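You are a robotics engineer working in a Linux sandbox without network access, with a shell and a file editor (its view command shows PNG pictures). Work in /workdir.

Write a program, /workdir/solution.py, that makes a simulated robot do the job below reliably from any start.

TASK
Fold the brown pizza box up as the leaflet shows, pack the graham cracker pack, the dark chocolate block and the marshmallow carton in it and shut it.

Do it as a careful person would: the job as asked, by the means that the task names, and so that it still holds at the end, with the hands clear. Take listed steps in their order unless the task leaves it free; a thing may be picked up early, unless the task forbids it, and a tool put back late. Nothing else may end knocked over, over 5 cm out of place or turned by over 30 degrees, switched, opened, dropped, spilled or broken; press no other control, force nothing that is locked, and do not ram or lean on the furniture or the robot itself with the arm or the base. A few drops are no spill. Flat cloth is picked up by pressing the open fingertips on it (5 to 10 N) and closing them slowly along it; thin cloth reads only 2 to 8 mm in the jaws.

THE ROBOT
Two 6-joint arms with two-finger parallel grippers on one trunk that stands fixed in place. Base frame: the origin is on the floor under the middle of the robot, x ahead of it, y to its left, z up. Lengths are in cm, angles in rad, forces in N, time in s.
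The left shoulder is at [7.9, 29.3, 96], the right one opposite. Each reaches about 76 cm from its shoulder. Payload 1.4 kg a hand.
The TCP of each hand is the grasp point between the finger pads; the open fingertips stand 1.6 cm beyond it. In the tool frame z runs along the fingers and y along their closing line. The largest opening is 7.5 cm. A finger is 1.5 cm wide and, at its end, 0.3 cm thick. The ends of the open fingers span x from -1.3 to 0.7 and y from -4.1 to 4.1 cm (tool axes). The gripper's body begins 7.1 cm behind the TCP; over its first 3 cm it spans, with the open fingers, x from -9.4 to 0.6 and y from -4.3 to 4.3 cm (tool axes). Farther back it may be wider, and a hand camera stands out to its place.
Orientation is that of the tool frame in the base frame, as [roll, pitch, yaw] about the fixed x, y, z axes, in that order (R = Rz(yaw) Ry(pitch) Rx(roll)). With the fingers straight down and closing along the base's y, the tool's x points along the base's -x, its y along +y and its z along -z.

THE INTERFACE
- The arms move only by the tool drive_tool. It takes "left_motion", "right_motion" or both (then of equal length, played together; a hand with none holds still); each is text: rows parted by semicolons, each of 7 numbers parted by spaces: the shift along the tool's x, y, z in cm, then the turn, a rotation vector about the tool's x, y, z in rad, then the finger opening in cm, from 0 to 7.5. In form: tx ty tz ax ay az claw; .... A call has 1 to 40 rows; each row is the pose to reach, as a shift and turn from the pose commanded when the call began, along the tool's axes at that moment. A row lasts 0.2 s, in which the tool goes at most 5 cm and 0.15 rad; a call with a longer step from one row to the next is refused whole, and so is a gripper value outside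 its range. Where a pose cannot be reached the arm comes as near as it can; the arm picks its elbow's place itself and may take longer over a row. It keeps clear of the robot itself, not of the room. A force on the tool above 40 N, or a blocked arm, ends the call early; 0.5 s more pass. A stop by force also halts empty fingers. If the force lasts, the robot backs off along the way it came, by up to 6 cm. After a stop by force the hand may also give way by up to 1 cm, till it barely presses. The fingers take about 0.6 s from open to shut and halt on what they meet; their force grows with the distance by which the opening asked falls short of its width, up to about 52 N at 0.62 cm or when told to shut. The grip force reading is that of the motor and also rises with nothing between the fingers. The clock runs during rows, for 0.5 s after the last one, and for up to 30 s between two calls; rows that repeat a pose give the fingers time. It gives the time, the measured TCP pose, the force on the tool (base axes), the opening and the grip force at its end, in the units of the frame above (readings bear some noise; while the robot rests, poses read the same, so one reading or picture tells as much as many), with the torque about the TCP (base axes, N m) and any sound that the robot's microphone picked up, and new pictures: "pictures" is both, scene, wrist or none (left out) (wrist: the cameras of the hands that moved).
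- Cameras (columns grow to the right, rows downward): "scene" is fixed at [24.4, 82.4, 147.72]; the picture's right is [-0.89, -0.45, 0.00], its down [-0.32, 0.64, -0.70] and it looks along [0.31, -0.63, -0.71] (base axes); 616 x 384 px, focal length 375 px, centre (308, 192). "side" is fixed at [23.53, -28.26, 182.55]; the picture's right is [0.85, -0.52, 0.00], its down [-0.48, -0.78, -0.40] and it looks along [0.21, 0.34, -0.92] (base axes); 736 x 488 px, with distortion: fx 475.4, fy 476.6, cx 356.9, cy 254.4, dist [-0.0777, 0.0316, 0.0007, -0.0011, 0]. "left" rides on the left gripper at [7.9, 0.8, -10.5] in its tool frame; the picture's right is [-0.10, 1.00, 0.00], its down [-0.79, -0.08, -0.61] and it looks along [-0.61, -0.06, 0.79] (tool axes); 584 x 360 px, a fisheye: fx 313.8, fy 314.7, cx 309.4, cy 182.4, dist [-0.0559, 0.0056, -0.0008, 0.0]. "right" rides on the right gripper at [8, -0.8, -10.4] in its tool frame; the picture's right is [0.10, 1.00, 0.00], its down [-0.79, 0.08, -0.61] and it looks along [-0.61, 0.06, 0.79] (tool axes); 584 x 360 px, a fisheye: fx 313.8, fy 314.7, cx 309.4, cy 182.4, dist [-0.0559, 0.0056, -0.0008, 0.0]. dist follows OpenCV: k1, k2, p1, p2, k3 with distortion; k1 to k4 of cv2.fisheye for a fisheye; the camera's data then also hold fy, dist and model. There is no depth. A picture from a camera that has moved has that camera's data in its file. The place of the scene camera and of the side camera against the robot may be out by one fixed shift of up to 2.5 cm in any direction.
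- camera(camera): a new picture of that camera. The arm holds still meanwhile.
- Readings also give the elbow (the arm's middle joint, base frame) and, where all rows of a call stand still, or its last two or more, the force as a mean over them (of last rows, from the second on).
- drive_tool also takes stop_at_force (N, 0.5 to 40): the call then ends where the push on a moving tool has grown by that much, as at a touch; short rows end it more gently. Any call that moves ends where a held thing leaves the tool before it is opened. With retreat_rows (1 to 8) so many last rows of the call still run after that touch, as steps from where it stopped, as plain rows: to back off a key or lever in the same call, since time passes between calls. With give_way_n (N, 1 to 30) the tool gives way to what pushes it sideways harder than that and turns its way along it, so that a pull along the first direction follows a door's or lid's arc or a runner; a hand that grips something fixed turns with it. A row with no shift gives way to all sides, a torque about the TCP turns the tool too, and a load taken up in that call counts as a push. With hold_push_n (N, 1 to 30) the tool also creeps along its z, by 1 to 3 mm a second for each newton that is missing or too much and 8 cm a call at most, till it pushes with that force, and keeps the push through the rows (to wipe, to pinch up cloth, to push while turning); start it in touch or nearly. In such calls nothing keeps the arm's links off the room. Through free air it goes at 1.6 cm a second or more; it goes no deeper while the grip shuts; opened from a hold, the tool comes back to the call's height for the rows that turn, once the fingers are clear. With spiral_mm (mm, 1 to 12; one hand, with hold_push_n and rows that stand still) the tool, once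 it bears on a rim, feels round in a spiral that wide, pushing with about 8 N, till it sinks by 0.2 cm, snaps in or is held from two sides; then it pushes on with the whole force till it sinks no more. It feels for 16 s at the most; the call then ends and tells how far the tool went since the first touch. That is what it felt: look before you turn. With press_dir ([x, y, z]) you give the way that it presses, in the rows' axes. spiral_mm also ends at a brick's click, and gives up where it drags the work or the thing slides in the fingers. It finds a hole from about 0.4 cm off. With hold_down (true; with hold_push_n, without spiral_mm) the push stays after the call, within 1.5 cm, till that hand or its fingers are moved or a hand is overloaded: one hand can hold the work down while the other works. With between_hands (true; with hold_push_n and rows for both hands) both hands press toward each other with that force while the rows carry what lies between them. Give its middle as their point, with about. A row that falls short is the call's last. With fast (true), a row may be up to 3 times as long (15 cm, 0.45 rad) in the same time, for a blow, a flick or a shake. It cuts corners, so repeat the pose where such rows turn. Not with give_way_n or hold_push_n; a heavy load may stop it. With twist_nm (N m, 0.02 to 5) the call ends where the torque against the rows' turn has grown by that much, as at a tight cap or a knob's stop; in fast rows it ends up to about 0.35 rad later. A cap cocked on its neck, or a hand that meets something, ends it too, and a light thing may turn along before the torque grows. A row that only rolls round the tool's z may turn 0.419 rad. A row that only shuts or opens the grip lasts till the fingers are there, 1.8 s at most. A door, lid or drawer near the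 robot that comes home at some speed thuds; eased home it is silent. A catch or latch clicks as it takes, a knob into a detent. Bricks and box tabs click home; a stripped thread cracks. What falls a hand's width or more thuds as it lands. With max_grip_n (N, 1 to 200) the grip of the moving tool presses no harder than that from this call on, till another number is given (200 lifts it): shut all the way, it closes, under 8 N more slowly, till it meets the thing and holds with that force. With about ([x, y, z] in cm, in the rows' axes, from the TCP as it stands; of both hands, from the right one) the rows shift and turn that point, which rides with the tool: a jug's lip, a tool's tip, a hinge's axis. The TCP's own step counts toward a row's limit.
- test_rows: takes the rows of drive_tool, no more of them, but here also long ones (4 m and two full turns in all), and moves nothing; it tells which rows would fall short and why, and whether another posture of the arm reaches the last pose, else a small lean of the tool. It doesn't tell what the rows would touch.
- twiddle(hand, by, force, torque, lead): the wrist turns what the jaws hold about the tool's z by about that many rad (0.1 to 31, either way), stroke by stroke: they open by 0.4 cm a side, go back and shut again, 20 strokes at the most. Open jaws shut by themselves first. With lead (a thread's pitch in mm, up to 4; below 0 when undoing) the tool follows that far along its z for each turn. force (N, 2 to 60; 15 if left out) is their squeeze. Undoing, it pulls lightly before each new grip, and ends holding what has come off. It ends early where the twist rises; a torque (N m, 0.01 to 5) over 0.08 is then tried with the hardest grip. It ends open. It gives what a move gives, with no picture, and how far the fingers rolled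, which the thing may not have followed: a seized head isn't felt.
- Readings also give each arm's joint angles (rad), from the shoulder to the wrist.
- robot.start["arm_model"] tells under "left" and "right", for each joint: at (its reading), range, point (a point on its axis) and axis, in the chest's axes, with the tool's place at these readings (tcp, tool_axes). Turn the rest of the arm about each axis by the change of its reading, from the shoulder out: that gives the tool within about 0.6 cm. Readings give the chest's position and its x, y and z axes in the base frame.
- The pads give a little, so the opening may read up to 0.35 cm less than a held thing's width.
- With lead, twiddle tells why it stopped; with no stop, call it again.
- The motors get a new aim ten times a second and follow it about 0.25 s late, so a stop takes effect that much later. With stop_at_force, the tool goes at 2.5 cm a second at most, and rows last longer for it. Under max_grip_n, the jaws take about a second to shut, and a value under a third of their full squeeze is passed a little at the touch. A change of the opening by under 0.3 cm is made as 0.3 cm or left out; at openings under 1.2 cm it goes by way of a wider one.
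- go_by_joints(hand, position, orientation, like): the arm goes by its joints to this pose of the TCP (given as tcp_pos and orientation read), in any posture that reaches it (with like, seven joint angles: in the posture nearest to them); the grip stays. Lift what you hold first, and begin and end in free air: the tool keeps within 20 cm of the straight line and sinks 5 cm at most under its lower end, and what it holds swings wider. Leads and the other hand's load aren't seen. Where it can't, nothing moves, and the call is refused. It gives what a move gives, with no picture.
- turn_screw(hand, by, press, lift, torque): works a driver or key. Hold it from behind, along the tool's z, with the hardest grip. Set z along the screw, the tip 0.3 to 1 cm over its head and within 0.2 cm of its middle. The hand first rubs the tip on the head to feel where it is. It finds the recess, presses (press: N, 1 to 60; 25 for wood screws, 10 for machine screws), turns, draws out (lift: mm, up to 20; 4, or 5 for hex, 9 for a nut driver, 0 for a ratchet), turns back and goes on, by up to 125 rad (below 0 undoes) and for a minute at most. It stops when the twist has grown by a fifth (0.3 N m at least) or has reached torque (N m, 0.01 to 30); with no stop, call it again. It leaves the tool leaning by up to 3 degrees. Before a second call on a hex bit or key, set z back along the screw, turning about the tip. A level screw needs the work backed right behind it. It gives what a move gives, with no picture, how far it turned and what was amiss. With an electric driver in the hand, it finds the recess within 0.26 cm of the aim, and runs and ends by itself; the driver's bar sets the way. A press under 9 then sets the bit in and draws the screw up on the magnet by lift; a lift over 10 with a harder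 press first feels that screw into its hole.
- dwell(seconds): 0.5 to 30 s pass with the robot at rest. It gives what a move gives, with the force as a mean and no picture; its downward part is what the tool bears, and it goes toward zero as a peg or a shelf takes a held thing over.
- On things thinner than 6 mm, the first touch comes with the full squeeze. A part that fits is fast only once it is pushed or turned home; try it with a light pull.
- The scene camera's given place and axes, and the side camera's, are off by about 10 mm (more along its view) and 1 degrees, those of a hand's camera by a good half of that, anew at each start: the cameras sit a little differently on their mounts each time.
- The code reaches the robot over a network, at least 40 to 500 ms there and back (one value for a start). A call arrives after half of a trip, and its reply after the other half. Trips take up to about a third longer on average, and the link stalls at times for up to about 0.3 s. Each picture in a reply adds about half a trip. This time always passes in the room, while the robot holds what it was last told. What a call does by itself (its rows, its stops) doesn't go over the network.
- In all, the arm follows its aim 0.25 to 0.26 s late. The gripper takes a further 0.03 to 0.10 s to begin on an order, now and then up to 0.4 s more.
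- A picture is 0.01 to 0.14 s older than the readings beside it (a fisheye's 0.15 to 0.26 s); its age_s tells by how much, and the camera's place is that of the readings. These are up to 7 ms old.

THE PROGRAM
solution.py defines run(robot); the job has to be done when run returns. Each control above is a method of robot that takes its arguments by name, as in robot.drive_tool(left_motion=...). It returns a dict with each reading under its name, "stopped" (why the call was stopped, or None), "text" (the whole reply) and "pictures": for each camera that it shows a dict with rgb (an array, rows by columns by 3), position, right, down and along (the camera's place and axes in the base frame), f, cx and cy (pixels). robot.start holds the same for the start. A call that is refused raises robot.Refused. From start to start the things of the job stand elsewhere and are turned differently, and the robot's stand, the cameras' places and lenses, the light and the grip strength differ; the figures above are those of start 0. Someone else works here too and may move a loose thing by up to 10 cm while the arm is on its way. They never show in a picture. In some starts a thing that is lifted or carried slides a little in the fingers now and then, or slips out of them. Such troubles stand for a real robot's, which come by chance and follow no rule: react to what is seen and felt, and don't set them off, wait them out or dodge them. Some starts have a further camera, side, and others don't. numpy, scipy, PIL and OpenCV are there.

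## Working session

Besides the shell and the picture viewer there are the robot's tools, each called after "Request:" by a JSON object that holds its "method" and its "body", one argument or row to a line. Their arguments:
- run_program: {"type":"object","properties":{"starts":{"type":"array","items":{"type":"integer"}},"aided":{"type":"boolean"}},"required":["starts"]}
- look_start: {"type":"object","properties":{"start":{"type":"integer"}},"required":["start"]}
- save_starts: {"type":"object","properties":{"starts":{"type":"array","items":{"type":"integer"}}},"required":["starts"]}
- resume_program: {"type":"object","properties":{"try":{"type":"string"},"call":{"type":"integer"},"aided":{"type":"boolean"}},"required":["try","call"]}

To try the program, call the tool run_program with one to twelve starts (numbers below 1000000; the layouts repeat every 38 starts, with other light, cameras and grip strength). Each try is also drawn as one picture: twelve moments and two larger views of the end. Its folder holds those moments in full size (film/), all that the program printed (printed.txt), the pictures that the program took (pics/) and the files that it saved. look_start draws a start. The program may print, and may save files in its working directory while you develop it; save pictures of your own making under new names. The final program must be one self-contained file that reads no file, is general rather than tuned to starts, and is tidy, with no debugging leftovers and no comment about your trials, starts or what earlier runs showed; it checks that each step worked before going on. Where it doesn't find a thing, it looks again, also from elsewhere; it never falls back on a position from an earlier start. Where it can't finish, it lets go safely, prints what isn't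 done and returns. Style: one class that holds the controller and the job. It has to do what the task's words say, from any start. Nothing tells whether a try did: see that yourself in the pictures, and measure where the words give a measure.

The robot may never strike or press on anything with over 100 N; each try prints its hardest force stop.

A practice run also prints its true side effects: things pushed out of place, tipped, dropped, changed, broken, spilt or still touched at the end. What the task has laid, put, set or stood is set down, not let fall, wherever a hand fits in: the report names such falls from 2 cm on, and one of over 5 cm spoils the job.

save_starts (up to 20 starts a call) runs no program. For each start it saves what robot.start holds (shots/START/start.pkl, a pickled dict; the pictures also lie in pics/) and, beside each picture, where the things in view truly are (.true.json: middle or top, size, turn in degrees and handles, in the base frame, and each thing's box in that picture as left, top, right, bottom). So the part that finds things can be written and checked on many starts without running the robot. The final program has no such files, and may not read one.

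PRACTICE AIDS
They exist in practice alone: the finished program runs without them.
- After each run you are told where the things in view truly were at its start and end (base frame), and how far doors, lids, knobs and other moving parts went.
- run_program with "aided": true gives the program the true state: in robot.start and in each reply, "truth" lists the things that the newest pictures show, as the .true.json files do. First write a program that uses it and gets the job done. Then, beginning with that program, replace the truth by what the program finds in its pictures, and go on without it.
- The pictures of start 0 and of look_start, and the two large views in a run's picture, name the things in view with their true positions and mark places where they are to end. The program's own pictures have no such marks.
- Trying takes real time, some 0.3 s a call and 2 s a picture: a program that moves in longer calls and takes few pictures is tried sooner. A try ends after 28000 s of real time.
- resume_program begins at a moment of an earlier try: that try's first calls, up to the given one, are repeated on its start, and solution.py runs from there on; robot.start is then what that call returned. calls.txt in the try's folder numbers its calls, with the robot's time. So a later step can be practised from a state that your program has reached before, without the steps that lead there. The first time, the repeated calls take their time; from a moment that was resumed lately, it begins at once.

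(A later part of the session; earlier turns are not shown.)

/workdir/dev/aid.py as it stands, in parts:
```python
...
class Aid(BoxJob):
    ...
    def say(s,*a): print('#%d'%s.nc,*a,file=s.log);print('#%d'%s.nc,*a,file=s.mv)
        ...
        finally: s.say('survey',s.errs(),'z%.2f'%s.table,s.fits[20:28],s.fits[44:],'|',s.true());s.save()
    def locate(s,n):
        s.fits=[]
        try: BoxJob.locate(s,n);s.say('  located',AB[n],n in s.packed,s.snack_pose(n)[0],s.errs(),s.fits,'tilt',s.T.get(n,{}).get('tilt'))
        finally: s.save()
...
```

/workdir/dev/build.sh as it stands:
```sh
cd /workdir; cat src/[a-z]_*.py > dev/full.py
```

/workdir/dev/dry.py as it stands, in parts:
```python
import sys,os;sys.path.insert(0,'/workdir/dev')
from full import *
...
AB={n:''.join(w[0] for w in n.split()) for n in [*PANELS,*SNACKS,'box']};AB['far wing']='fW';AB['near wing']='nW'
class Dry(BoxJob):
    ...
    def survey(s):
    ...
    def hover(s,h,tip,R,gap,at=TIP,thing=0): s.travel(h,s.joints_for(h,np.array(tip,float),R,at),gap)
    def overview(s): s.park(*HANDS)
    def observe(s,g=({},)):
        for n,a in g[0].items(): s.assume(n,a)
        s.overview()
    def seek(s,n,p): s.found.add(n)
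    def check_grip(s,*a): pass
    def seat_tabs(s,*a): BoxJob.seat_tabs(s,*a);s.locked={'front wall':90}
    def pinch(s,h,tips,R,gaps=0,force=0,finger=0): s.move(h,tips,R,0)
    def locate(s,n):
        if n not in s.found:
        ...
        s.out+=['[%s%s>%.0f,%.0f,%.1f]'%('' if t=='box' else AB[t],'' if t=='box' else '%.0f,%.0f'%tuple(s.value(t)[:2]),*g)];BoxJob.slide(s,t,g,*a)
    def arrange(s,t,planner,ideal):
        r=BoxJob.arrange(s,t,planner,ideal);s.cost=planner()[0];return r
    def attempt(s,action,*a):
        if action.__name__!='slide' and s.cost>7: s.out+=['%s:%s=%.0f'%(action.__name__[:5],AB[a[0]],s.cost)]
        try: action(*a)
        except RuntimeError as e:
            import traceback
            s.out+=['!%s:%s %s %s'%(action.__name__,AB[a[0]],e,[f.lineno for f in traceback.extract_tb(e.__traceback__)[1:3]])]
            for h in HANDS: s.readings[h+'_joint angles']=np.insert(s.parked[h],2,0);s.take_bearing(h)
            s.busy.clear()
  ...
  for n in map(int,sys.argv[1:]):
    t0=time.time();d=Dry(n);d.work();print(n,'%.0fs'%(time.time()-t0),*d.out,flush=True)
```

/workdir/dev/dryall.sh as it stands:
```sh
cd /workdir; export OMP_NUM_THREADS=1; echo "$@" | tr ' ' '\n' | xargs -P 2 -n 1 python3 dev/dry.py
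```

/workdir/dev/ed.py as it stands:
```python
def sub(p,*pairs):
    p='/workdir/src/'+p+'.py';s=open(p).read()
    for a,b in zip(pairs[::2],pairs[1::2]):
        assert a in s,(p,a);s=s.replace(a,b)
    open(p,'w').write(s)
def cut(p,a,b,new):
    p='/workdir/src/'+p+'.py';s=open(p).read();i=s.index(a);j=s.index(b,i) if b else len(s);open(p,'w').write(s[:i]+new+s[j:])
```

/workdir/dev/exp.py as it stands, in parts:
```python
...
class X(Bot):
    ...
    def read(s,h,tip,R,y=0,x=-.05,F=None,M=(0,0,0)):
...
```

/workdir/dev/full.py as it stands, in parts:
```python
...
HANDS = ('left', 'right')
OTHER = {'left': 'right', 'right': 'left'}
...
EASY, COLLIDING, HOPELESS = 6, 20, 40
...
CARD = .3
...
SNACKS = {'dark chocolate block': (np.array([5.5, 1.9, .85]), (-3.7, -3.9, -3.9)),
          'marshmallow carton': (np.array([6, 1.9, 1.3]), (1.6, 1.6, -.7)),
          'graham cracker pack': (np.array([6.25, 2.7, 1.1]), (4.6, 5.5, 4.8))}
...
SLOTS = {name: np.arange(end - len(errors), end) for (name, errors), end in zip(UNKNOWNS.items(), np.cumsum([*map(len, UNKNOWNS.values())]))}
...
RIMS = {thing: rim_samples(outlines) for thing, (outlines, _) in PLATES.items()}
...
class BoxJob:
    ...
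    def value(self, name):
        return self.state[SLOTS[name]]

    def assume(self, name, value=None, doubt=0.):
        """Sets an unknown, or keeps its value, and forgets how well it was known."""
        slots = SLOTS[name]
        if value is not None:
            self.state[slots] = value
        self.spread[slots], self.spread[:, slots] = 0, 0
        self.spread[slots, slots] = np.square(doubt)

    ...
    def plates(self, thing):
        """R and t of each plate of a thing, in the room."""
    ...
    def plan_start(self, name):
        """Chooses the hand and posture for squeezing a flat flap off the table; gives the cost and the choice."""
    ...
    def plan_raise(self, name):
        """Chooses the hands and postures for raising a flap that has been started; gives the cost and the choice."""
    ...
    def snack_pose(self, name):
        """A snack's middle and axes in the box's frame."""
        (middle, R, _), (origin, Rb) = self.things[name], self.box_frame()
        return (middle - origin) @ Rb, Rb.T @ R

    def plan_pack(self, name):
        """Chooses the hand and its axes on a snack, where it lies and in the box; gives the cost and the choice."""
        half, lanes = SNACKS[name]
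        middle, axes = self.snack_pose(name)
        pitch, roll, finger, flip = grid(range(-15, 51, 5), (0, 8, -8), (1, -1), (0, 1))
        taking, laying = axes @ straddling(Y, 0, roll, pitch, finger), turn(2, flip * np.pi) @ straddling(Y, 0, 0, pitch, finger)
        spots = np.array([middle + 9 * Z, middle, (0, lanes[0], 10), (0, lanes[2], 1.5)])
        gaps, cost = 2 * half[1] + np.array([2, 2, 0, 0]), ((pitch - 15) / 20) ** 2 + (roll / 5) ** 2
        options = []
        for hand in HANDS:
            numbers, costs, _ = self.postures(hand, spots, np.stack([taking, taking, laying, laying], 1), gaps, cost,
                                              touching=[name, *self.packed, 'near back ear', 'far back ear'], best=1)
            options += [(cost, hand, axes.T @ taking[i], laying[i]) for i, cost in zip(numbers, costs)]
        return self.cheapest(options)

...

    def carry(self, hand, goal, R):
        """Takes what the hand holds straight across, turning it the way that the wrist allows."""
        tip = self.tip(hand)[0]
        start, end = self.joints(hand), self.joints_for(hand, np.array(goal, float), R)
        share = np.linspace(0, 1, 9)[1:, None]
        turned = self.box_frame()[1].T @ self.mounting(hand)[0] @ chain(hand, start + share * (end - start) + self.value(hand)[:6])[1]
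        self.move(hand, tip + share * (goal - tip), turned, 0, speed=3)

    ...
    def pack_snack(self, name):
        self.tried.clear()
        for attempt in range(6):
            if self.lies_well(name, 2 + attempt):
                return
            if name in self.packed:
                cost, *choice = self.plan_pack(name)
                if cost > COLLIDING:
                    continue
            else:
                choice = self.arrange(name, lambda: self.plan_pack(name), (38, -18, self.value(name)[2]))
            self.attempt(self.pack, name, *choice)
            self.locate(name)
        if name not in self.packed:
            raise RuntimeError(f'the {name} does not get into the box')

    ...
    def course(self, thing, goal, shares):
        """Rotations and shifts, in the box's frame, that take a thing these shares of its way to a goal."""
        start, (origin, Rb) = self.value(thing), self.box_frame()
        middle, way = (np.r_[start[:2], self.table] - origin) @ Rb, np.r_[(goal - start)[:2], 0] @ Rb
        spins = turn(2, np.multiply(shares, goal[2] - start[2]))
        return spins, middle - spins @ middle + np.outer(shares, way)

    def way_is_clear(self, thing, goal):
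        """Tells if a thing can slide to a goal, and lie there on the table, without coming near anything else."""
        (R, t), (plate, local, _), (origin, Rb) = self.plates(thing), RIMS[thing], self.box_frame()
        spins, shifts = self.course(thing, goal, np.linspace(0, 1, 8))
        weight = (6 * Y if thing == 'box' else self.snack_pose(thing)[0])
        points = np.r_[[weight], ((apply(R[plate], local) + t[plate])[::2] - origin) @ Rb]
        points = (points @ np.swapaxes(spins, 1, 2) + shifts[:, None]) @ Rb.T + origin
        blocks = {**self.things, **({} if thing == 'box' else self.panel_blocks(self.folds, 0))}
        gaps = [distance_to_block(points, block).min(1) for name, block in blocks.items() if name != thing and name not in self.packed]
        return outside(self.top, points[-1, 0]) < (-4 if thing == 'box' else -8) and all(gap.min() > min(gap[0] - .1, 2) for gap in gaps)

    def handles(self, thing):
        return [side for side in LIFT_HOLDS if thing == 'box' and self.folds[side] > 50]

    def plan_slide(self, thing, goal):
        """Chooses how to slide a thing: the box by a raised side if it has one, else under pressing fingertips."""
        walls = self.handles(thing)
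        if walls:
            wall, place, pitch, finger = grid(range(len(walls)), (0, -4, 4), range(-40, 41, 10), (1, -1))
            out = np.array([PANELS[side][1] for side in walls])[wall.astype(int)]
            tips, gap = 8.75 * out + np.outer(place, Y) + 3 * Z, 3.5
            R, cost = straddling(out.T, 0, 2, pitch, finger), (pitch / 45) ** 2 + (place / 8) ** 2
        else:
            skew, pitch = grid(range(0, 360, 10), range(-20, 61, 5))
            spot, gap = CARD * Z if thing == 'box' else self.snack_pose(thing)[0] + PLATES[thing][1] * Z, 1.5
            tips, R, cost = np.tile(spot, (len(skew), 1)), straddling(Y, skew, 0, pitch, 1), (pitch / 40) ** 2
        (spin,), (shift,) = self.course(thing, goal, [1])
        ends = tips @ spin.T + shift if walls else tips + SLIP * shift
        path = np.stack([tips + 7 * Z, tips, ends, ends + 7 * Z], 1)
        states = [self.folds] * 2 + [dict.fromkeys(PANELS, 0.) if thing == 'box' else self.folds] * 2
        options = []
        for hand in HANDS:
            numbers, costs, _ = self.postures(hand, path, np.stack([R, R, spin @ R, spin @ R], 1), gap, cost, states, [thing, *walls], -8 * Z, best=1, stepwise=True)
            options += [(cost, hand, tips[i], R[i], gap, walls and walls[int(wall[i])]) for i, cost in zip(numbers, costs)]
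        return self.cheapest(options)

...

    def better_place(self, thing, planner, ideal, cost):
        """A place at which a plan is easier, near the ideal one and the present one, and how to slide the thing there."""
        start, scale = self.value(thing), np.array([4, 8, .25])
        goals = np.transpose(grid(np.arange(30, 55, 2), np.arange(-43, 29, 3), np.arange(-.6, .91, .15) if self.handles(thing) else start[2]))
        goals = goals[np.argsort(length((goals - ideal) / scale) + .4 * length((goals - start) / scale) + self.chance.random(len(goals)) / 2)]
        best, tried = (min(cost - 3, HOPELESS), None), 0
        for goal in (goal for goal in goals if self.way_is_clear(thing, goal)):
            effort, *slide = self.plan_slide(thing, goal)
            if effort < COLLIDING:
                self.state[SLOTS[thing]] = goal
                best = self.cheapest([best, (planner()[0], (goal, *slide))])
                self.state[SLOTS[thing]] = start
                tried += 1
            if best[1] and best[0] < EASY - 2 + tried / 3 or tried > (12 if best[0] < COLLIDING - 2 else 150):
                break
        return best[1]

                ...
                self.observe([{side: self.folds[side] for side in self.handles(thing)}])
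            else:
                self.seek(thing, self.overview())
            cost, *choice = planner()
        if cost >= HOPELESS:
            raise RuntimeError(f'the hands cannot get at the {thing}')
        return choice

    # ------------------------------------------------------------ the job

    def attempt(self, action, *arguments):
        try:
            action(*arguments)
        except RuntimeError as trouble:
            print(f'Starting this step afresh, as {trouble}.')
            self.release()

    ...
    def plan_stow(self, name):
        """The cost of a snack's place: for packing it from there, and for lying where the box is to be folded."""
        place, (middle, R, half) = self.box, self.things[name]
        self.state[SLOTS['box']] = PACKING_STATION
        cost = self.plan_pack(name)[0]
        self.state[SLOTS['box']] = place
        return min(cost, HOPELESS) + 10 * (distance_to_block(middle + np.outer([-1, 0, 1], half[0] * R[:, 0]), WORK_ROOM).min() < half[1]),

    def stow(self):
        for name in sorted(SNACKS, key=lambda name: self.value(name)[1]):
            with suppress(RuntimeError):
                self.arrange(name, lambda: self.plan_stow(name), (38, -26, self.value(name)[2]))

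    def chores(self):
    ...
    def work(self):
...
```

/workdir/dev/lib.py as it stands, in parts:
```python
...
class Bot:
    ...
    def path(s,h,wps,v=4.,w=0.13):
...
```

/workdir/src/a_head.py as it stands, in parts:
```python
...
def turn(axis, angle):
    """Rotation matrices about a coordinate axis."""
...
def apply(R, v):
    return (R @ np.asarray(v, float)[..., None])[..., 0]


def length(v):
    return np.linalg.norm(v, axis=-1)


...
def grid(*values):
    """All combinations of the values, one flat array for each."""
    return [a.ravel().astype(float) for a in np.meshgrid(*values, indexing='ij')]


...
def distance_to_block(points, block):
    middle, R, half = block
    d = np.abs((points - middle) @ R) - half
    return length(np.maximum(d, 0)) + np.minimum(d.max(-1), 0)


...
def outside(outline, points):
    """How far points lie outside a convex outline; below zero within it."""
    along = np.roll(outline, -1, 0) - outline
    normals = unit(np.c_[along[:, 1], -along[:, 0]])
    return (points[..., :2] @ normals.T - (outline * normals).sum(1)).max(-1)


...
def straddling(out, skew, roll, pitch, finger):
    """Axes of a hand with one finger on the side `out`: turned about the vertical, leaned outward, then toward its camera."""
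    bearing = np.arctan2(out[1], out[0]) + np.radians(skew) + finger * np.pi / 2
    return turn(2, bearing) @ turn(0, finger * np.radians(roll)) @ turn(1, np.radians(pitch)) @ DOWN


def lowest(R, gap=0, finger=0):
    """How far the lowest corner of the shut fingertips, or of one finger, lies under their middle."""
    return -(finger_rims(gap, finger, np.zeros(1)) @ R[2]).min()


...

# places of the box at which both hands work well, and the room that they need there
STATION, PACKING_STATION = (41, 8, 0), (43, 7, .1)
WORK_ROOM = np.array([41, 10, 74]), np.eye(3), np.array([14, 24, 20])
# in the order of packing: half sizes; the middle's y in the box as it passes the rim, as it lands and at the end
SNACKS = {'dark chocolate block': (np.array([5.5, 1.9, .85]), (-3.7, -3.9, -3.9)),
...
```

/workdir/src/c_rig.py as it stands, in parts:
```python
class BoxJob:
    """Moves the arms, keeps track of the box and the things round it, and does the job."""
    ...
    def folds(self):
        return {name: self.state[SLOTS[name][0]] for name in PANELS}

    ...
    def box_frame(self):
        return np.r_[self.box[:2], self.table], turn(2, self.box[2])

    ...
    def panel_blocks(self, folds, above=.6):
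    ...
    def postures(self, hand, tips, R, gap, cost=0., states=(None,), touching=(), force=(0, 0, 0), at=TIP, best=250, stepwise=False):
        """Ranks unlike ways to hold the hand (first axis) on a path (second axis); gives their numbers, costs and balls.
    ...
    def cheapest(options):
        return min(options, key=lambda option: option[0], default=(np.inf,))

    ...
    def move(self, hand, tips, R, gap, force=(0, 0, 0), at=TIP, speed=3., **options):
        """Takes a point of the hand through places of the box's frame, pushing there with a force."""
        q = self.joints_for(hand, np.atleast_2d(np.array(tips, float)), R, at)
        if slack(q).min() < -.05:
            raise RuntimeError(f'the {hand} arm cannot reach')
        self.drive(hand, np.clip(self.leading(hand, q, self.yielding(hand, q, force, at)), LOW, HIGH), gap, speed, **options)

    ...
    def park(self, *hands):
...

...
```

```bash
cd /workdir; cat > dev/e22.py <<'E'
import sys;sys.path.insert(0,'/workdir/dev')
from ed import *
cut('i_pack','    def plan_pack(','    def check_grip(','''    def plan_carry(self, name, spin, way):
        """Chooses the hand and its axes on a snack, where it lies and on its way down; gives the cost and the choice."""
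        half, (middle, axes) = SNACKS[name][0], self.snack_pose(name)
        pitch, roll, finger, flip = grid(range(-15, 51, 5), (0, 8, -8), (1, -1), (0, 1))
        taking, laying = axes @ straddling(Y, 0, roll, pitch, finger), spin @ turn(2, flip * np.pi) @ straddling(Y, 0, 0, pitch, finger)
        spots = np.array([middle + 9 * Z, middle, way[0] + 5 * Z, way[-1] + half[2] * Z])
        gaps, cost = 2 * half[1] + np.array([2.6, 2.6, 0, 0]), ((pitch - 15) / 20) ** 2 + (roll / 5) ** 2
        options = []
        for hand in HANDS:
            numbers, costs, _ = self.postures(hand, spots, np.stack([taking, taking, laying, laying], 1), np.minimum(gaps, 7.5), cost,
                                              touching=[name, *self.packed, 'near back ear', 'far back ear'], best=1)
            options += [(cost, hand, axes.T @ taking[i], laying[i], way) for i, cost in zip(numbers, costs)]
        return self.cheapest(options)

    def plan_pack(self, name):
        passing, landing, resting = SNACKS[name][1]
        return self.plan_carry(name, np.eye(3), np.array([(0, passing, 3), (0, landing, 2.8), (0, landing, .5), (0, resting, .45), (0, resting, 0)]) + CARD * Z)

    def carry(self, name, hand, grip, laying, way):
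        """Takes a snack by its long sides and lays it down, the middle of its underside going this way."""
        half = SNACKS[name][0]
        (middle, axes), wide = self.snack_pose(name), min(7.5, 2 * half[1] + 2.6)
        height = max(2 * half[2] - 1.5, .3 + lowest(axes @ grip, wide))
        self.park(OTHER[hand])
        self.hover(hand, middle + 9 * Z, axes @ grip, wide, thing=name)
        middle, axes = self.snack_pose(name)
        tip, R, way = middle + (height - half[2]) * Z, axes @ grip, way + height * Z
        self.move(hand, [tip + 7 * Z, tip + 3 * Z, tip], R, wide, speed=1.5)
        self.move(hand, [tip] * 6, R, 0, max_grip_n=8)
        self.check_grip(hand, name)
        self.found.discard(name)
        self.packed.discard(name)
        self.move(hand, tip + 7 * Z, R, 0, speed=2)
        self.check_grip(hand, name)
        self.swing(hand, way[0] + 4 * Z, laying)
        self.check_grip(hand, name)
        self.move(hand, [*way, way[-1] - .1 * Z], laying, 0, speed=.7)
        gap = self.readings[hand + '_finger_gap'] + .8
        self.move(hand, [way[-1]] * 3, laying, gap, speed=.5)
        self.move(hand, way[-1] + np.outer([2.5, 9], Z), laying, gap, speed=1.5)

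''')
sub('i_pack','def carry(self, hand, goal, R):','def swing(self, hand, goal, R):','self.attempt(self.pack, name','self.attempt(self.carry, name',
"(38, -18, self.value(name)[2]))","STORE)")
cut('k_job','    def way_is_clear(','    def handles(','''    def way_is_clear(self, thing, goal, carried=False):
        """Tells if a thing can slide to a goal, or at least lie there, well on the table and without coming near anything else."""
        (R, t), (plate, local, _), (origin, Rb) = self.plates(thing), RIMS[thing], self.box_frame()
        spins, shifts = self.course(thing, goal, [1] if carried else np.linspace(0, 1, 8))
        weight, inside, room = (6 * Y, 4, 2) if thing == 'box' else (self.snack_pose(thing)[0], 8, 3)
        points = np.r_[[weight], ((apply(R[plate], local) + t[plate])[::2] - origin) @ Rb]
        points = (points @ np.swapaxes(spins, 1, 2) + shifts[:, None]) @ Rb.T + origin
        blocks = {**self.things, **({} if thing == 'box' else self.panel_blocks(self.folds, 0))}
        gaps = (distance_to_block(points, block).min(1) for name, block in blocks.items() if name != thing and name not in self.packed)
        return outside(self.top, points[-1, 0]) < -inside and all(gap.min() > (room if carried else min(gap[0] - .1, 2)) for gap in gaps)

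''')
sub('k_job',"options += [(cost, hand, tips[i], R[i], gap, walls and","options += [(cost, goal, hand, tips[i], R[i], gap, walls and")
cut('k_job','    def better_place(','    # ------------------------------------------------------------ the job','''    def plan_shift(self, thing, goal):
        """Chooses between carrying and sliding a thing to a goal; gives the cost, the action and its choice."""
        if thing in SNACKS and self.way_is_clear(thing, goal, True):
            (middle, axes), ((spin,), (shift,)) = self.snack_pose(thing), self.course(thing, goal, [1])
            cost, *choice = self.plan_carry(thing, spin @ axes, (spin @ middle + shift) * [1, 1, 0] + np.outer([3, 0], Z))
            if cost < COLLIDING:
                return cost, self.carry, *choice
        if (self.handles(thing) or goal[2] == self.value(thing)[2]) and self.way_is_clear(thing, goal):
            cost, *choice = self.plan_slide(thing, goal)
            return cost, self.slide, *choice
        return np.inf,

    def better_place(self, thing, planner, ideal, cost):
        """How to get a thing to a place at which a plan is easier, near the ideal one and the present one; or None."""
        start, scale = self.value(thing), np.array([4, 8, .25] if thing == 'box' else [6, 6, 1])
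        yaws = np.arange(-.6, .91, .15) if self.handles(thing) else [start[2]] + [0] * (thing in SNACKS)
        goals = np.transpose(grid(np.arange(30, 55 if thing == 'box' else 63, 2), np.arange(-43, 29, 3), yaws))
        goals = goals[np.argsort(length((goals - ideal) / scale) + .4 * length((goals - start) / scale) + self.chance.random(len(goals)) / 2)]
        best, tried = (min(cost - 3, HOPELESS), None), 0
        for goal in goals:
            effort, *shift = self.plan_shift(thing, goal)
            if effort < COLLIDING:
                self.state[SLOTS[thing]] = goal
                best = self.cheapest([best, (planner()[0], shift)])
                self.state[SLOTS[thing]] = start
                tried += 1
            if best[1] and best[0] < EASY - 2 + tried / 3 or tried > (12 if best[0] < COLLIDING - 2 else 150):
                break
        return best[1]

    def arrange(self, thing, planner, ideal):
        """Gives a planner's choice, after shifting the thing to a better place if need be."""
        cost, *choice = planner()
        for shifts in range(5):
            shift = cost > EASY + 3 * shifts and self.better_place(thing, planner, ideal, cost)
            if not shift:
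                break
            self.attempt(shift[0], thing, *shift[1:])
            self.tried.clear()
            if thing == 'box':
                self.observe([{side: self.folds[side] for side in self.handles(thing)}])
            else:
                self.seek(thing, self.overview())
            cost, *choice = planner()
        if cost >= HOPELESS:
            raise RuntimeError(f'the hands cannot get at the {thing}')
        return choice

''')
sub('k_job',"""        return min(cost, HOPELESS) + 10 * (distance_to_block(middle + np.outer([-1, 0, 1], half[0] * R[:, 0]), WORK_ROOM).min() < half[1]),
""","""        return min(cost, HOPELESS) + 12 * (middle[1] + np.abs(R[1]) @ half > STATION[1] - 23),
""","""        for name in sorted(SNACKS, key=lambda name: self.value(name)[1]):
            with suppress(RuntimeError):
                self.arrange(name, lambda: self.plan_stow(name), (38, -26, self.value(name)[2]))
""","""        for name in 2 * sorted(SNACKS, key=lambda name: self.value(name)[1]):
            with suppress(RuntimeError):
                self.arrange(name, lambda: self.plan_stow(name), STORE)
""")
sub('a_head',"""# places of the box at which both hands work well, and the room that they need there
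STATION, PACKING_STATION = (41, 8, 0), (43, 7, .1)
WORK_ROOM = np.array([41, 10, 74]), np.eye(3), np.array([14, 24, 20])
""","""# places of the box at which both hands work well, and the place for snacks that lie in their way
STATION, PACKING_STATION, STORE = (41, 8, 0), (43, 7, .1), (42, -29, 0)
""")
E
python3 dev/e22.py; bash dev/build.sh; python3 - <<'E'
s=open('/workdir/dev/dry.py').read()
s=s.replace("    def arrange(s,t","""    def carry(s,n,h,g,l,way):
        if len(way)==2:
            o,R=s.box_frame();p=o+R@way[-1];A=R@l@g.T;goal=[*p[:2],np.arctan2(A[1,0],A[0,0])]
            s.out+=['{%s%.0f,%.0f>%.0f,%.0f}'%(AB[n],*s.value(n)[:2],*p[:2])]
        BoxJob.carry(s,n,h,g,l,way)
        if len(way)==2: s.assume(n,goal)
    def arrange(s,t""",1).replace("if action.__name__!='slide' and s.cost>7","if action.__name__!='slide' and getattr(s,'cost',0)>7")
s=s.replace("t0=time.time();d=Dry(n);d.work();","t0=time.time();d=Dry(n);import io,contextlib;f=io.StringIO()\n    with contextlib.redirect_stdout(f): d.work()\n    d.out+=[f.getvalue()[:110].strip()];")
open('/workdir/dev/dry.py','w').write(s)
E
time bash dev/dryall.sh 0 3 5 10 14 16 24 35 4 31
```

```text
3 62s @51,20,0.2 {dcb44,-13>44,-28} {mc60,-6>46,-19} {gcp32,-5>40,-37} [>40,8,0.2] [>40,8,-0.1] raise:fs=8 [>42,14,0.2] [>44,8,0.6] [>44,8,0.3] 
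0 62s @53,23,0.5 {gcp44,-21>40,-28} {mc62,-12>46,-19} [>40,11,0.5] [>40,14,0.2] raise:fs=8 [>42,8,0.0] [>42,14,0.2] [>44,8,0.6] [>44,8,0.3] 
10 32s @45,19,0.5 [mc56,-7>54,-25,0.3] Giving up, as the hands cannot get at the box. Not done: raising the near side, raising the far side, creasing
14 26s @52,26,0.6 {mc41,-16>40,-28} {dcb54,-6>46,-19} Giving up, as the hands cannot get at the box. Not done: raising the near side, raising the far side, creasing
5 78s @48,19,-0.2 {mc50,-20>44,-31} {dcb66,-16>46,-22} {gcp41,-7>44,-40} [>48,17,-0.2] [>42,8,-0.2] [>40,8,0.0] [>42,5,-0.1] raise:fs=7 [>44,5,-0.1] [>44,5,0.2] [>42,8,0.0] [>48,2,0.3] [>46,8,0.6] [>44,8,0.3] 
16 53s @45,21,-0.1 {mc54,-14>50,-25} {dcb43,-13>48,-37} [>42,11,-0.1] [>42,8,-0.1] raise:fs=7 [>42,14,0.2] [>46,8,0.6] [>44,5,0.3] 
24 68s @46,25,0.6 {mc65,-13>44,-31} {gcp45,-7>46,-22} [>36,14,0.6] [>40,11,-0.1] [>42,14,0.2] [>44,8,0.6] [>44,8,0.3] [dcb64,-0>52,-13,-0.7] 
35 50s @42,20,-0.0 {mc57,-17>42,-34} [dcb68,-4>54,-28,-0.6] [>42,11,-0.0] raise:fs=9 [>42,14,0.2] [>44,8,0.6] [>44,8,0.3] 
4 80s @52,11,0.4 {dcb55,-20>44,-31} {gcp43,-15>46,-22} [>42,5,0.4] [>42,11,0.0] raise:fs=9 [>44,8,-0.1] [>44,8,0.2] [>40,8,0.0] [>44,2,0.5] 
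31 77s @31,20,0.4 {mc47,-10>40,-28} {dcb38,-7>40,-19} {gcp22,-2>56,-25} [>38,8,0.4] raise:ns=7 [>40,8,-0.1] raise:fs=8 [>40,8,0.0] [>42,14,0.2] [>46,8,0.6] [>44,8,0.2] 
real	5m2.318s
user	8m58.309s
sys	0m47.426s
```

```bash
cd /workdir; cat > dev/t53.py <<'E'
import sys;sys.path.insert(0,'/workdir/dev')
from dry import *
for n in map(int,sys.argv[1:]):
    d=Dry(n);d.survey();d.stow();print(d.out,d.top.astype(int).tolist())
    for s in SNACKS:
        print(s,d.value(s),d.plan_stow(s))
        G=np.transpose(grid(np.arange(26,63,2),np.arange(-43,-15,3),[0,d.value(s)[2]]))
        ok=[g for g in G if d.way_is_clear(s,g,True)]
        print(len(ok),[(g.round(1).tolist(),round(d.plan_shift(s,g)[0])  if d.plan_shift(s,g)[0]<99 else 99) for g in ok[:12]])
    print('start',d.plan_start('near side')[0]);d.assume('near side',15);print('raise',d.plan_raise('near side')[0])
    b=d.box
    for y in (26,20,14,8,2):
        o=[]
        for x in (30,34,38,42,46):
            g=np.r_[x,y,b[2]];c=d.way_is_clear('box',g);e=d.plan_slide('box',g)[0];d.assume('box',g);r=d.plan_raise('near side')[0];d.assume('box',b);o+=['%d/%.0f/%.0f'%(c,e,r)]
        print(y,*o)
E
OMP_NUM_THREADS=1 python3 dev/t53.py 10 > /tmp/a.txt & OMP_NUM_THREADS=1 python3 dev/t53.py 14; wait; cat /tmp/a.txt
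```

```text
['@52,26,0.6', '{mc41,-16>40,-28}', '{dcb54,-6>46,-19}'] [[109, -36], [109, 44], [107, 62], [97, 74], [92, 79], [51, 79], [49, 78], [33, 69], [26, 65], [25, 59], [24, -37], [24, -40], [26, -42], [67, -43], [105, -43], [108, -42]]
dark chocolate block [ 46. -19.  -0.] (np.float64(0.0),)
104 [([34.0, -19.0, 0.0], 0), ([34.0, -19.0, -0.0], 0), ([34.0, -16.0, 0.0], 0), ([34.0, -16.0, -0.0], 0), ([36.0, -19.0, 0.0], 0), ([36.0, -19.0, -0.0], 0), ([36.0, -16.0, 0.0], 0), ([36.0, -16.0, -0.0], 0), ([38.0, -19.0, 0.0], 0), ([38.0, -19.0, -0.0], 0), ([38.0, -16.0, 0.0], 0), ([38.0, -16.0, -0.0], 0)]
marshmallow carton [ 40.  -28.    3.1] (np.float64(0.06444206098059187),)
100 [([34.0, -34.0, 0.0], 0), ([34.0, -34.0, 3.1], 0), ([34.0, -31.0, 0.0], 0), ([34.0, -31.0, 3.1], 0), ([34.0, -28.0, 0.0], 0), ([34.0, -28.0, 3.1], 0), ([36.0, -34.0, 0.0], 0), ([36.0, -34.0, 3.1], 0), ([36.0, -31.0, 0.0], 0), ([36.0, -31.0, 3.1], 0), ([36.0, -28.0, 0.0], 0), ([36.0, -28.0, 3.1], 0)]
graham cracker pack [31.   1.3 -1.7] (np.float64(12.0),)
44 [([34.0, -16.0, -1.7], 0), ([52.0, -34.0, -1.7], 0), ([52.0, -31.0, -1.7], 0), ([54.0, -34.0, -1.7], 0), ([54.0, -31.0, -1.7], 0), ([56.0, -34.0, 0.0], 0), ([56.0, -34.0, -1.7], 0), ([56.0, -31.0, 0.0], 0), ([56.0, -31.0, -1.7], 0), ([56.0, -28.0, 0.0], 0), ([58.0, -34.0, 0.0], 0), ([58.0, -34.0, -1.7], 99)]
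start 0.0
raise inf
26 0/0/inf 0/0/inf 0/0/inf 1/0/inf 1/0/inf
20 0/0/37 0/0/13 0/0/inf 0/0/inf 1/0/inf
14 0/0/34 0/0/8 0/0/12 0/0/inf 0/0/inf
8 0/0/32 0/27/8 0/1/11 0/0/inf 0/0/inf
2 0/1/31 0/27/8 0/0/10 0/0/9 0/0/inf
['@45,19,0.5', '[mc56,-7>54,-25,0.3]'] [[72, -46], [108, -46], [108, 62], [107, 63], [91, 76], [86, 80], [16, 80], [16, 79], [30, -43], [31, -44], [38, -45]]
dark chocolate block [33.6 -3.9 -1.7] (np.float64(12.0),)
24 [([50.0, -37.0, 0.0], 0), ([52.0, -37.0, 0.0], 0), ([52.0, -37.0, -1.7], 0), ([52.0, -16.0, 0.0], 0), ([54.0, -37.0, 0.0], 0), ([54.0, -37.0, -1.7], 0), ([54.0, -16.0, 0.0], 0), ([56.0, -37.0, 0.0], 0), ([56.0, -37.0, -1.7], 0), ([56.0, -34.0, 0.0], 0), ([56.0, -16.0, 0.0], 0), ([58.0, -37.0, 0.0], 0)]
marshmallow carton [ 54.  -25.    0.3] (np.float64(0.06444206098059187),)
77 [([36.0, -16.0, 0.3], 0), ([46.0, -37.0, 0.3], 0), ([48.0, -37.0, 0.3], 0), ([50.0, -37.0, 0.3], 0), ([52.0, -37.0, 0.0], 0), ([52.0, -37.0, 0.3], 0), ([52.0, -16.0, 0.0], 0), ([52.0, -16.0, 0.3], 0), ([54.0, -37.0, 0.0], 0), ([54.0, -37.0, 0.3], 0), ([54.0, -22.0, 0.0], 0), ([54.0, -22.0, 0.3], 0)]
graham cracker pack [ 42.6 -26.1   2. ] (np.float64(0.8739597567325645),)
67 [([36.0, -22.0, 0.0], 1), ([36.0, -22.0, 2.0], 1), ([36.0, -19.0, 0.0], 1), ([36.0, -16.0, 0.0], 1), ([38.0, -37.0, 0.0], 1), ([38.0, -37.0, 2.0], 1), ([38.0, -34.0, 0.0], 1), ([38.0, -34.0, 2.0], 1), ([38.0, -31.0, 0.0], 1), ([38.0, -31.0, 2.0], 1), ([38.0, -28.0, 0.0], 1), ([38.0, -28.0, 2.0], 1)]
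start 0.0
raise inf
26 0/0/inf 0/0/inf 1/0/inf 1/0/inf 1/0/inf
20 0/0/inf 0/0/12 0/0/inf 0/0/inf 1/0/inf
14 0/0/38 0/0/9 0/0/7 0/0/inf 0/0/inf
8 0/0/35 0/0/7 0/0/6 0/0/9 0/0/inf
2 0/0/33 0/25/8 0/3/6 0/0/8 0/0/inf
```

```bash
cd /workdir; cat > dev/e23.py <<'E'
import sys;sys.path.insert(0,'/workdir/dev')
from ed import *
sub('k_job',"tried > (12 if best[0] < COLLIDING - 2 else 150)","tried > (12 if best[0] < COLLIDING - 2 and thing == 'box' else 150)")
sub('a_head',"(42, -29, 0)","(43, -31, 0)")
E
python3 dev/e23.py; bash dev/build.sh; (bash dev/dryall.sh 10 14 1 2 6 7 8 9 11 12 13 15 > /tmp/dry1.txt 2>&1; cat /tmp/dry1.txt)
```

```text
10 68s @45,19,0.5 [mc56,-7>54,-25,0.3] {dcb34,-4>50,-37} [>40,11,0.5] [>40,14,0.2] raise:fs=8 [>42,8,0.0] [>42,14,0.2] [>44,8,0.6] [>44,8,0.3] 
14 69s @52,26,0.6 {mc41,-16>44,-31} {dcb54,-6>46,-22} [gcp31,1>34,-22,-1.7] [>40,8,0.6] [>40,14,0.2] raise:fs=8 [>40,8,0.0] [>42,14,0.2] [>44,8,0.6] [>44,8,0.3] 
1 52s @34,9,0.2 [>38,8,0.2] [>38,11,0.0] raise:fs=9 [>42,14,0.2] [>44,8,0.6] [>44,8,0.2] 
2 58s @38,19,0.1 {gcp30,-14>44,-31} {mc48,-10>34,-22} [>40,8,0.1] [>40,8,-0.1] [>40,8,0.0] [>42,14,0.2] [>46,8,0.6] [>44,5,0.3] 
6 50s @41,13,0.1 {mc63,-3>42,-40} raise:fs=9 [>40,11,0.0] [>42,14,0.2] [>44,8,0.6] [>44,8,0.3] 
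7 62s @30,7,0.5 {gcp25,-21>46,-28} {mc49,-14>46,-19} [>36,8,0.5] [>40,8,0.3] raise:fs=8 [>42,8,0.0] [>40,11,0.0] [>42,14,0.2] [>44,8,0.6] [>44,5,0.2] 
8 47s @41,17,-0.1 {mc55,-7>44,-31} {dcb32,-5>52,-22} [>40,11,-0.1] [>42,14,0.2] [>44,8,0.6] [>44,8,0.3] 
9 67s @48,16,0.5 {mc68,-16>46,-28} {dcb56,-15>52,-37} {gcp39,-14>44,-19} [>40,8,0.5] [>42,11,0.0] raise:fs=9 [>42,14,0.2] [>46,5,0.6] [>44,5,0.2] 
11 56s @31,14,0.1 {dcb40,-19>44,-31} {gcp32,-19>36,-22} [mc50,-17>50,-22,-0.7] [>40,8,0.1] [>38,11,0.0] raise:fs=9 [>42,14,0.2] [>44,8,0.6] [>44,8,0.3] 
13 52s @41,14,-0.2 [>42,14,0.2] [>44,8,0.6] [>44,8,0.2] 
12 69s @51,20,0.5 {gcp32,-17>44,-31} {mc67,-13>56,-22} {dcb46,-12>38,-22} [>40,5,0.5] [>42,11,0.0] raise:fs=9 [>42,14,0.2] [>46,5,0.6] [>44,5,0.2] 
15 54s @53,18,0.3 [dcb70,-15>50,-28,-1.7] {mc54,-12>38,-31} {gcp38,-9>38,-22} [>40,5,0.3] [>42,11,0.0] raise:fs=9 [>42,14,0.2] [>46,5,0.6] [>44,5,0.2] 
```

```bash
cd /workdir; python3 - <<'E'
s=open('/workdir/dev/aid.py').read()
s=s.replace("    def locate(s,n):","""    def seek(s,n,p):
        try: BoxJob.seek(s,n,p)
        finally:
            if s.finished: t=s.T.get(n,{});s.say('  sought',AB[n],s.value(n),t.get('centre'),t.get('yaw'),t.get('tilt'))
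    def locate(s,n):""")
open('/workdir/dev/aid.py','w').write(s)
E
cat solution.py
```

```text
import sys
sys.path.insert(0,'/workdir/dev')
from aid import *
def run(robot):
    Aid(robot).go()
```

Request:
{"method": "run_program", "body": {
  "starts": [0,1,14,15],
  "aided": true
}}

```text
start 0: the program ran to its end; ended at 943 s after 370 calls; force stops 1, the hardest at 40 N; side effects: none; picture: runs/076_start0/film.png
truly, at the start (base frame, cm): brown pizza box middle [53.1, 22.7, 74.1], turned 26.0 degrees; graham cracker pack middle [43.5, -20.8, 75.1], turned 113.0 degrees; brown pizza box inside top [53.0, 22.9, 74.3], turned 26.0 degrees; dark chocolate block middle [57.6, -28.4, 74.8], turned 78.0 degrees; marshmallow carton middle [62.4, -11.9, 75.3], turned -113.0 degrees; brown pizza box left side middle [42.8, 17.8, 74.1], turned to -0.0 degrees (shut 90.0, open 0.0); brown pizza box left back ear middle [37.7, 28.3, 74.1], turned to 0.0 degrees (shut 90.0, open 0.0); brown pizza box left front ear middle [48.0, 7.2, 74.1], turned to -0.0 degrees (shut 90.0, open 0.0); brown pizza box back wall middle [47.9, 33.5, 74.1], turned to -0.0 degrees (shut 90.0, open 0.0); brown pizza box front wall middle [58.3, 12.0, 74.1], turned to -0.0 degrees (shut 90.0, open 0.0); brown pizza box left lid wing middle [33.5, 39.5, 74.1], turned to 0.0 degrees (shut 90.0, open 0.0); brown pizza box wall top middle [59.7, 9.2, 74.1], turned to -0.0 degrees (shut 90.0, open 0.0); brown pizza box inner wall middle [61.0, 6.5, 74.1], turned to -0.0 degrees (shut 90.0, open 0.0); brown pizza box lid middle [42.9, 43.7, 74.1], turned to 0.0 degrees (shut 90.0, open 0.0); brown pizza box right side middle [63.4, 27.7, 74.1], turned to -0.0 degrees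 (shut 90.0, open 0.0); brown pizza box right back ear middle [58.2, 38.3, 74.1], turned to 0.0 degrees (shut 90.0, open 0.0)
truly, at the end (base frame, cm): brown pizza box middle [43.2, 7.0, 74.2], turned 8.0 degrees; graham cracker pack middle [41.0, -31.1, 75.1], turned 0.0 degrees; brown pizza box inside top [43.2, 7.2, 74.3], turned 8.0 degrees; dark chocolate block middle [57.6, -28.4, 74.8], turned 78.0 degrees; marshmallow carton middle [44.9, -22.3, 75.3], turned 180.0 degrees; brown pizza box left lid wing middle [29.5, 29.0, 74.2], turned to 0.2 degrees (shut 90.0, open 0.0); brown pizza box lid flap middle [38.2, 40.9, 74.2], turned to 0.0 degrees (shut 90.0, open 0.0); brown pizza box left back ear middle [32.2, 17.2, 76.9], turned to -13.5 degrees (shut 90.0, open 0.0); brown pizza box lid middle [39.8, 30.1, 74.1], turned to 0.0 degrees (shut 90.0, open 0.0); brown pizza box back wall middle [41.5, 18.8, 74.2], turned to -0.0 degrees (shut 90.0, open 0.0)
truly, parts that move: brown pizza box left side turns from 90 (shut) to 0 (open) degrees: -0 at the start, -0 to 149.9 on the way, 88.3 at the end; brown pizza box left back ear turns from 90 (shut) to 0 (open) degrees: 0 at the start, -34.7 to 0 on the way, -13.5 at the end; brown pizza box left front ear turns from 90 (shut) to 0 (open) degrees: -0 at the start, -34.2 to 165.6 on the way, 87.2 at the end; brown pizza box back wall turns from 90 (shut) to 0 (open) degrees: -0 at the start, -0.3 to 0.4 on the way, -0 at the end; brown pizza box front wall turns from 90 (shut) to 0 (open) degrees: -0 at the start, -0.1 to 0.2 on the way, 0 at the end; brown pizza box left lid wing turns from 90 (shut) to 0 (open) degrees: 0 at the start, 0 to 0.2 on the way, 0.2 at the end; brown pizza box wall top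 turns from 90 (shut) to 0 (open) degrees: -0 at the start, -0.4 to 0.8 on the way, -0.4 at the end; brown pizza box inner wall turns from 90 (shut) to 0 (open) degrees: -0 at the start, -0 to 32.4 on the way, 12.2 at the end
Starting this step afresh, as the left arm stopped: stopped in row 7 (left hand): the force on the tool passed its limit at 40 N (the readings are from after the stop); the commanded pose is now the measured one.
Starting this step afresh, as the box is not where it was.
Starting this step afresh, as the box is not where it was.
Starting this step afresh, as the box is not where it was.
Starting this step afresh, as the box is not where it was.
Starting this step afresh, as the box is not where it was.
Starting this step afresh, as the box is not where it was.
Giving up, as the far front ear does not stay folded. Not done: folding the far front ear, locking the front wall, folding the near back ear, folding the far back ear, raising the back wall, folding the near wing, folding the far wing, folding the lid flap, setting the box to be packed, packing the dark chocolate block, packing the marshmallow carton, packing the graham cracker pack, shutting the lid.

start 1: the program ran to its end; ended at 1749 s after 676 calls; force stops 0; side effects: none; picture: runs/076_start1/film.png
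truly, at the start (base frame, cm): brown pizza box middle [33.6, 8.8, 74.1], turned 9.0 degrees; graham cracker pack middle [25.8, -23.7, 75.1], turned -106.0 degrees; brown pizza box inside top [33.6, 8.9, 74.3], turned 9.0 degrees; dark chocolate block middle [37.5, -26.8, 74.8], turned -130.0 degrees; marshmallow carton middle [52.0, -22.6, 75.3], turned 39.0 degrees; brown pizza box left side middle [22.3, 7.1, 74.1], turned to -0.0 degrees (shut 90.0, open 0.0); brown pizza box left front ear middle [24.1, -4.6, 74.1], turned to -0.0 degrees (shut 90.0, open 0.0); brown pizza box front wall middle [35.4, -3.0, 74.1], turned to -0.0 degrees (shut 90.0, open 0.0); brown pizza box wall top middle [35.8, -6.1, 74.1], turned to -0.0 degrees (shut 90.0, open 0.0); brown pizza box inner wall middle [36.3, -9.1, 74.1], turned to -0.0 degrees (shut 90.0, open 0.0); brown pizza box left back ear middle [20.6, 18.7, 74.1], turned to 0.0 degrees (shut 90.0, open 0.0); brown pizza box back wall middle [31.8, 20.6, 74.1], turned to -0.0 degrees (shut 90.0, open 0.0); brown pizza box right side middle [44.9, 10.5, 74.1], turned to -0.0 degrees (shut 90.0, open 0.0); brown pizza box right front ear middle [46.6, -1.1, 74.1], turned to -0.0 degrees (shut 90.0, open 0.0); brown pizza box right back ear middle [43.1, 22.1, 74.1], turned to 0.0 degrees (shut 90.0, open 0.0); brown pizza box left lid wing middle [19.8, 30.6, 74.1], turned to 0.0 degrees (shut 90.0, open 0.0)
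truly, at the end (base frame, cm): marshmallow carton middle [47.6, -16.0, 75.3], turned 39.0 degrees; brown pizza box back wall middle [39.2, 13.2, 76.9], turned to 88.0 degrees (shut 90.0, open 0.0)
truly, parts that move: brown pizza box left side turns from 90 (shut) to 0 (open) degrees: -0 at the start, -0 to 151.3 on the way, 89.6 at the end; brown pizza box left front ear turns from 90 (shut) to 0 (open) degrees: -0 at the start, -39.2 to 165.6 on the way, 89.6 at the end; brown pizza box front wall turns from 90 (shut) to 0 (open) degrees: -0 at the start, -0.1 to 91.1 on the way, 89.5 at the end; brown pizza box wall top turns from 90 (shut) to 0 (open) degrees: -0 at the start, -0.2 to 96 on the way, 84 at the end; brown pizza box inner wall turns from 90 (shut) to 0 (open) degrees: -0 at the start, -0 to 111.9 on the way, 95.2 at the end; brown pizza box left back ear turns from 90 (shut) to 0 (open) degrees: 0 at the start, -39.6 to 165.8 on the way, 89.5 at the end; brown pizza box back wall turns from 90 (shut) to 0 (open) degrees: -0 at the start, -0.8 to 90.4 on the way, 88 at the end; brown pizza box right side turns from 90 (shut) to 0 (open) degrees: -0 at the start, -0 to 143.9 on the way, 89.6 at the end
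Starting this step afresh, as the box is not where it was.
Starting this step afresh, as the marshmallow carton is not in the fingers as it should be.

start 14: the program ran to its end; ended at 878 s after 346 calls; force stops 0; side effects: none; picture: runs/076_start14/film.png
truly, at the start (base frame, cm): brown pizza box middle [52.0, 26.2, 74.1], turned 34.0 degrees; graham cracker pack middle [31.0, 1.3, 75.1], turned -96.0 degrees; brown pizza box inside top [51.9, 26.3, 74.3], turned 34.0 degrees; dark chocolate block middle [54.2, -6.5, 74.8], turned 25.0 degrees; marshmallow carton middle [40.9, -15.6, 75.3], turned -163.0 degrees; brown pizza box left side middle [42.6, 19.7, 74.1], turned to -0.0 degrees (shut 90.0, open 0.0); brown pizza box left back ear middle [36.0, 29.5, 74.1], turned to 0.0 degrees (shut 90.0, open 0.0); brown pizza box left front ear middle [49.2, 10.0, 74.1], turned to -0.0 degrees (shut 90.0, open 0.0); brown pizza box back wall middle [45.3, 36.0, 74.1], turned to -0.0 degrees (shut 90.0, open 0.0); brown pizza box left lid wing middle [30.1, 39.9, 74.1], turned to 0.0 degrees (shut 90.0, open 0.0); brown pizza box front wall middle [58.7, 16.3, 74.1], turned to -0.0 degrees (shut 90.0, open 0.0); brown pizza box wall top middle [60.5, 13.8, 74.1], turned to -0.0 degrees (shut 90.0, open 0.0); brown pizza box inner wall middle [62.2, 11.3, 74.1], turned to -0.0 degrees (shut 90.0, open 0.0); brown pizza box lid middle [38.8, 45.4, 74.1], turned to 0.0 degrees (shut 90.0, open 0.0); brown pizza box right side middle [61.4, 32.6, 74.1], turned to -0.0 degrees (shut 90.0, open 0.0); brown pizza box right back ear middle [54.8, 42.3, 74.1], turned to 0.0 degrees (shut 90.0, open 0.0)
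truly, at the end (base frame, cm): brown pizza box middle [42.9, 12.9, 74.2], turned 9.0 degrees; graham cracker pack middle [48.6, -18.6, 75.1], turned -180.0 degrees; brown pizza box inside top [42.9, 13.1, 74.3], turned 9.0 degrees; dark chocolate block middle [35.7, -27.3, 74.8], turned 25.0 degrees; marshmallow carton middle [44.7, -30.6, 75.3], turned -162.0 degrees; brown pizza box left lid wing middle [28.9, 34.6, 74.2], turned to 0.4 degrees (shut 90.0, open 0.0); brown pizza box left back ear middle [31.3, 22.9, 76.6], turned to 0.0 degrees (shut 90.0, open 0.0); brown pizza box lid flap middle [37.4, 46.7, 74.2], turned to 0.0 degrees (shut 90.0, open 0.0); brown pizza box lid middle [39.1, 35.9, 74.1], turned to 0.0 degrees (shut 90.0, open 0.0); brown pizza box back wall middle [41.0, 24.7, 74.2], turned to -0.0 degrees (shut 90.0, open 0.0); brown pizza box left side middle [33.2, 11.3, 76.7], turned to 64.9 degrees (shut 90.0, open 0.0); brown pizza box right lid wing middle [49.3, 37.9, 74.2], turned to 0.0 degrees (shut 90.0, open 0.0); brown pizza box right back ear middle [49.9, 26.0, 76.9], turned to -1.1 degrees (shut 90.0, open 0.0)
truly, parts that move: brown pizza box left side turns from 90 (shut) to 0 (open) degrees: -0 at the start, -0 to 114 on the way, 64.9 at the end; brown pizza box left back ear turns from 90 (shut) to 0 (open) degrees: 0 at the start, 0 to 0 on the way, 0 at the end; brown pizza box left front ear turns from 90 (shut) to 0 (open) degrees: -0 at the start, -0 to -0 on the way, 0 at the end; brown pizza box back wall turns from 90 (shut) to 0 (open) degrees: -0 at the start, -0.1 to 0.1 on the way, -0 at the end; brown pizza box left lid wing turns from 90 (shut) to 0 (open) degrees: 0 at the start, 0 to 0.5 on the way,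 0.4 at the end; brown pizza box front wall turns from 90 (shut) to 0 (open) degrees: -0 at the start, -0 to 0.1 on the way, -0 at the end; brown pizza box wall top turns from 90 (shut) to 0 (open) degrees: -0 at the start, -0.1 to 0.3 on the way, 0.3 at the end; brown pizza box inner wall turns from 90 (shut) to 0 (open) degrees: -0 at the start, -0 to 0.2 on the way, 0.1 at the end
Starting this step afresh, as the right arm stopped: stopped in row 4 (right hand): the held thing left the tool; the commanded pose is now the measured one.
Starting this step afresh, as the left arm stopped: stopped in row 4 (left hand): the held thing left the tool; the commanded pose is now the measured one.
Starting this step afresh, as the left arm stopped: stopped in row 5 (left hand): the held thing left the tool; the commanded pose is now the measured one.
Starting this step afresh, as the left arm stopped: stopped in row 5 (left hand): the held thing left the tool; the commanded pose is now the measured one.
Starting this step afresh, as the left arm stopped: stopped in row 5 (left hand): the held thing left the tool; the commanded pose is now the measured one.
Starting this step afresh, as the left arm stopped: stopped in row 5 (left hand): the held thing left the tool; the commanded pose is now the measured one.
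Giving up, as the near side does not stay folded. Not done: creasing the near side, creasing the far side, loosening the inner wall, folding the near front ear, folding the far front ear, locking the front wall, folding the near back ear, folding the far back ear, raising the back wall, folding the near wing, folding the far wing, folding the lid flap, setting the box to be packed, packing the dark chocolate block, packing the marshmallow carton, packing the graham cracker pack, shutting the lid.

start 15: the program ran to its end; ended at 1824 s after 661 calls; force stops 1, the hardest at 40 N; side effects: none; picture: runs/076_start15/film.png
truly, at the start (base frame, cm): brown pizza box middle [53.4, 18.1, 74.1], turned 16.0 degrees; graham cracker pack middle [38.4, -9.0, 75.1], turned 148.0 degrees; brown pizza box inside top [53.3, 18.2, 74.3], turned 16.0 degrees; dark chocolate block middle [70.0, -15.4, 74.8], turned -95.0 degrees; marshmallow carton middle [54.5, -11.9, 75.3], turned -136.0 degrees; brown pizza box left side middle [42.4, 15.0, 74.1], turned to -0.0 degrees (shut 90.0, open 0.0); brown pizza box left back ear middle [39.2, 26.3, 74.1], turned to 0.0 degrees (shut 90.0, open 0.0); brown pizza box left front ear middle [45.6, 3.7, 74.1], turned to -0.0 degrees (shut 90.0, open 0.0); brown pizza box back wall middle [50.1, 29.5, 74.1], turned to -0.0 degrees (shut 90.0, open 0.0); brown pizza box left lid wing middle [37.0, 38.0, 74.1], turned to 0.0 degrees (shut 90.0, open 0.0); brown pizza box front wall middle [56.6, 6.6, 74.1], turned to -0.0 degrees (shut 90.0, open 0.0); brown pizza box wall top middle [57.4, 3.6, 74.1], turned to -0.0 degrees (shut 90.0, open 0.0); brown pizza box inner wall middle [58.3, 0.7, 74.1], turned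 to -0.0 degrees (shut 90.0, open 0.0); brown pizza box lid middle [47.1, 40.5, 74.1], turned to 0.0 degrees (shut 90.0, open 0.0); brown pizza box right side middle [64.4, 21.1, 74.1], turned to -0.0 degrees (shut 90.0, open 0.0); brown pizza box right back ear middle [61.2, 32.5, 74.1], turned to 0.0 degrees (shut 90.0, open 0.0)
truly, at the end (base frame, cm): brown pizza box middle [42.0, 6.5, 74.1], turned 32.0 degrees
truly, parts that move: brown pizza box left side turns from 90 (shut) to 0 (open) degrees: -0 at the start, -0 to 149.6 on the way, 89.6 at the end; brown pizza box left back ear turns from 90 (shut) to 0 (open) degrees: 0 at the start, -33.4 to 165.9 on the way, 89.8 at the end; brown pizza box left front ear turns from 90 (shut) to 0 (open) degrees: -0 at the start, -32.9 to 166 on the way, 89.6 at the end; brown pizza box back wall turns from 90 (shut) to 0 (open) degrees: -0 at the start, -0.7 to 90.5 on the way, 88 at the end; brown pizza box left lid wing turns from 90 (shut) to 0 (open) degrees: 0 at the start, 0 to 149.8 on the way, 89.1 at the end; brown pizza box front wall turns from 90 (shut) to 0 (open) degrees: -0 at the start, -0.4 to 90.7 on the way, 89.5 at the end; brown pizza box wall top turns from 90 (shut) to 0 (open) degrees: -0 at the start, -0.3 to 98.1 on the way, 87.6 at the end; brown pizza box inner wall turns from 90 (shut) to 0 (open) degrees: -0 at the start, -0 to 114 on the way, 91.6 at the end
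Starting this step afresh, as the right arm stopped: stopped in row 2 (right hand): the force on the tool passed its limit at 40 N (the readings are from after the stop); the commanded pose is now the measured one.
```

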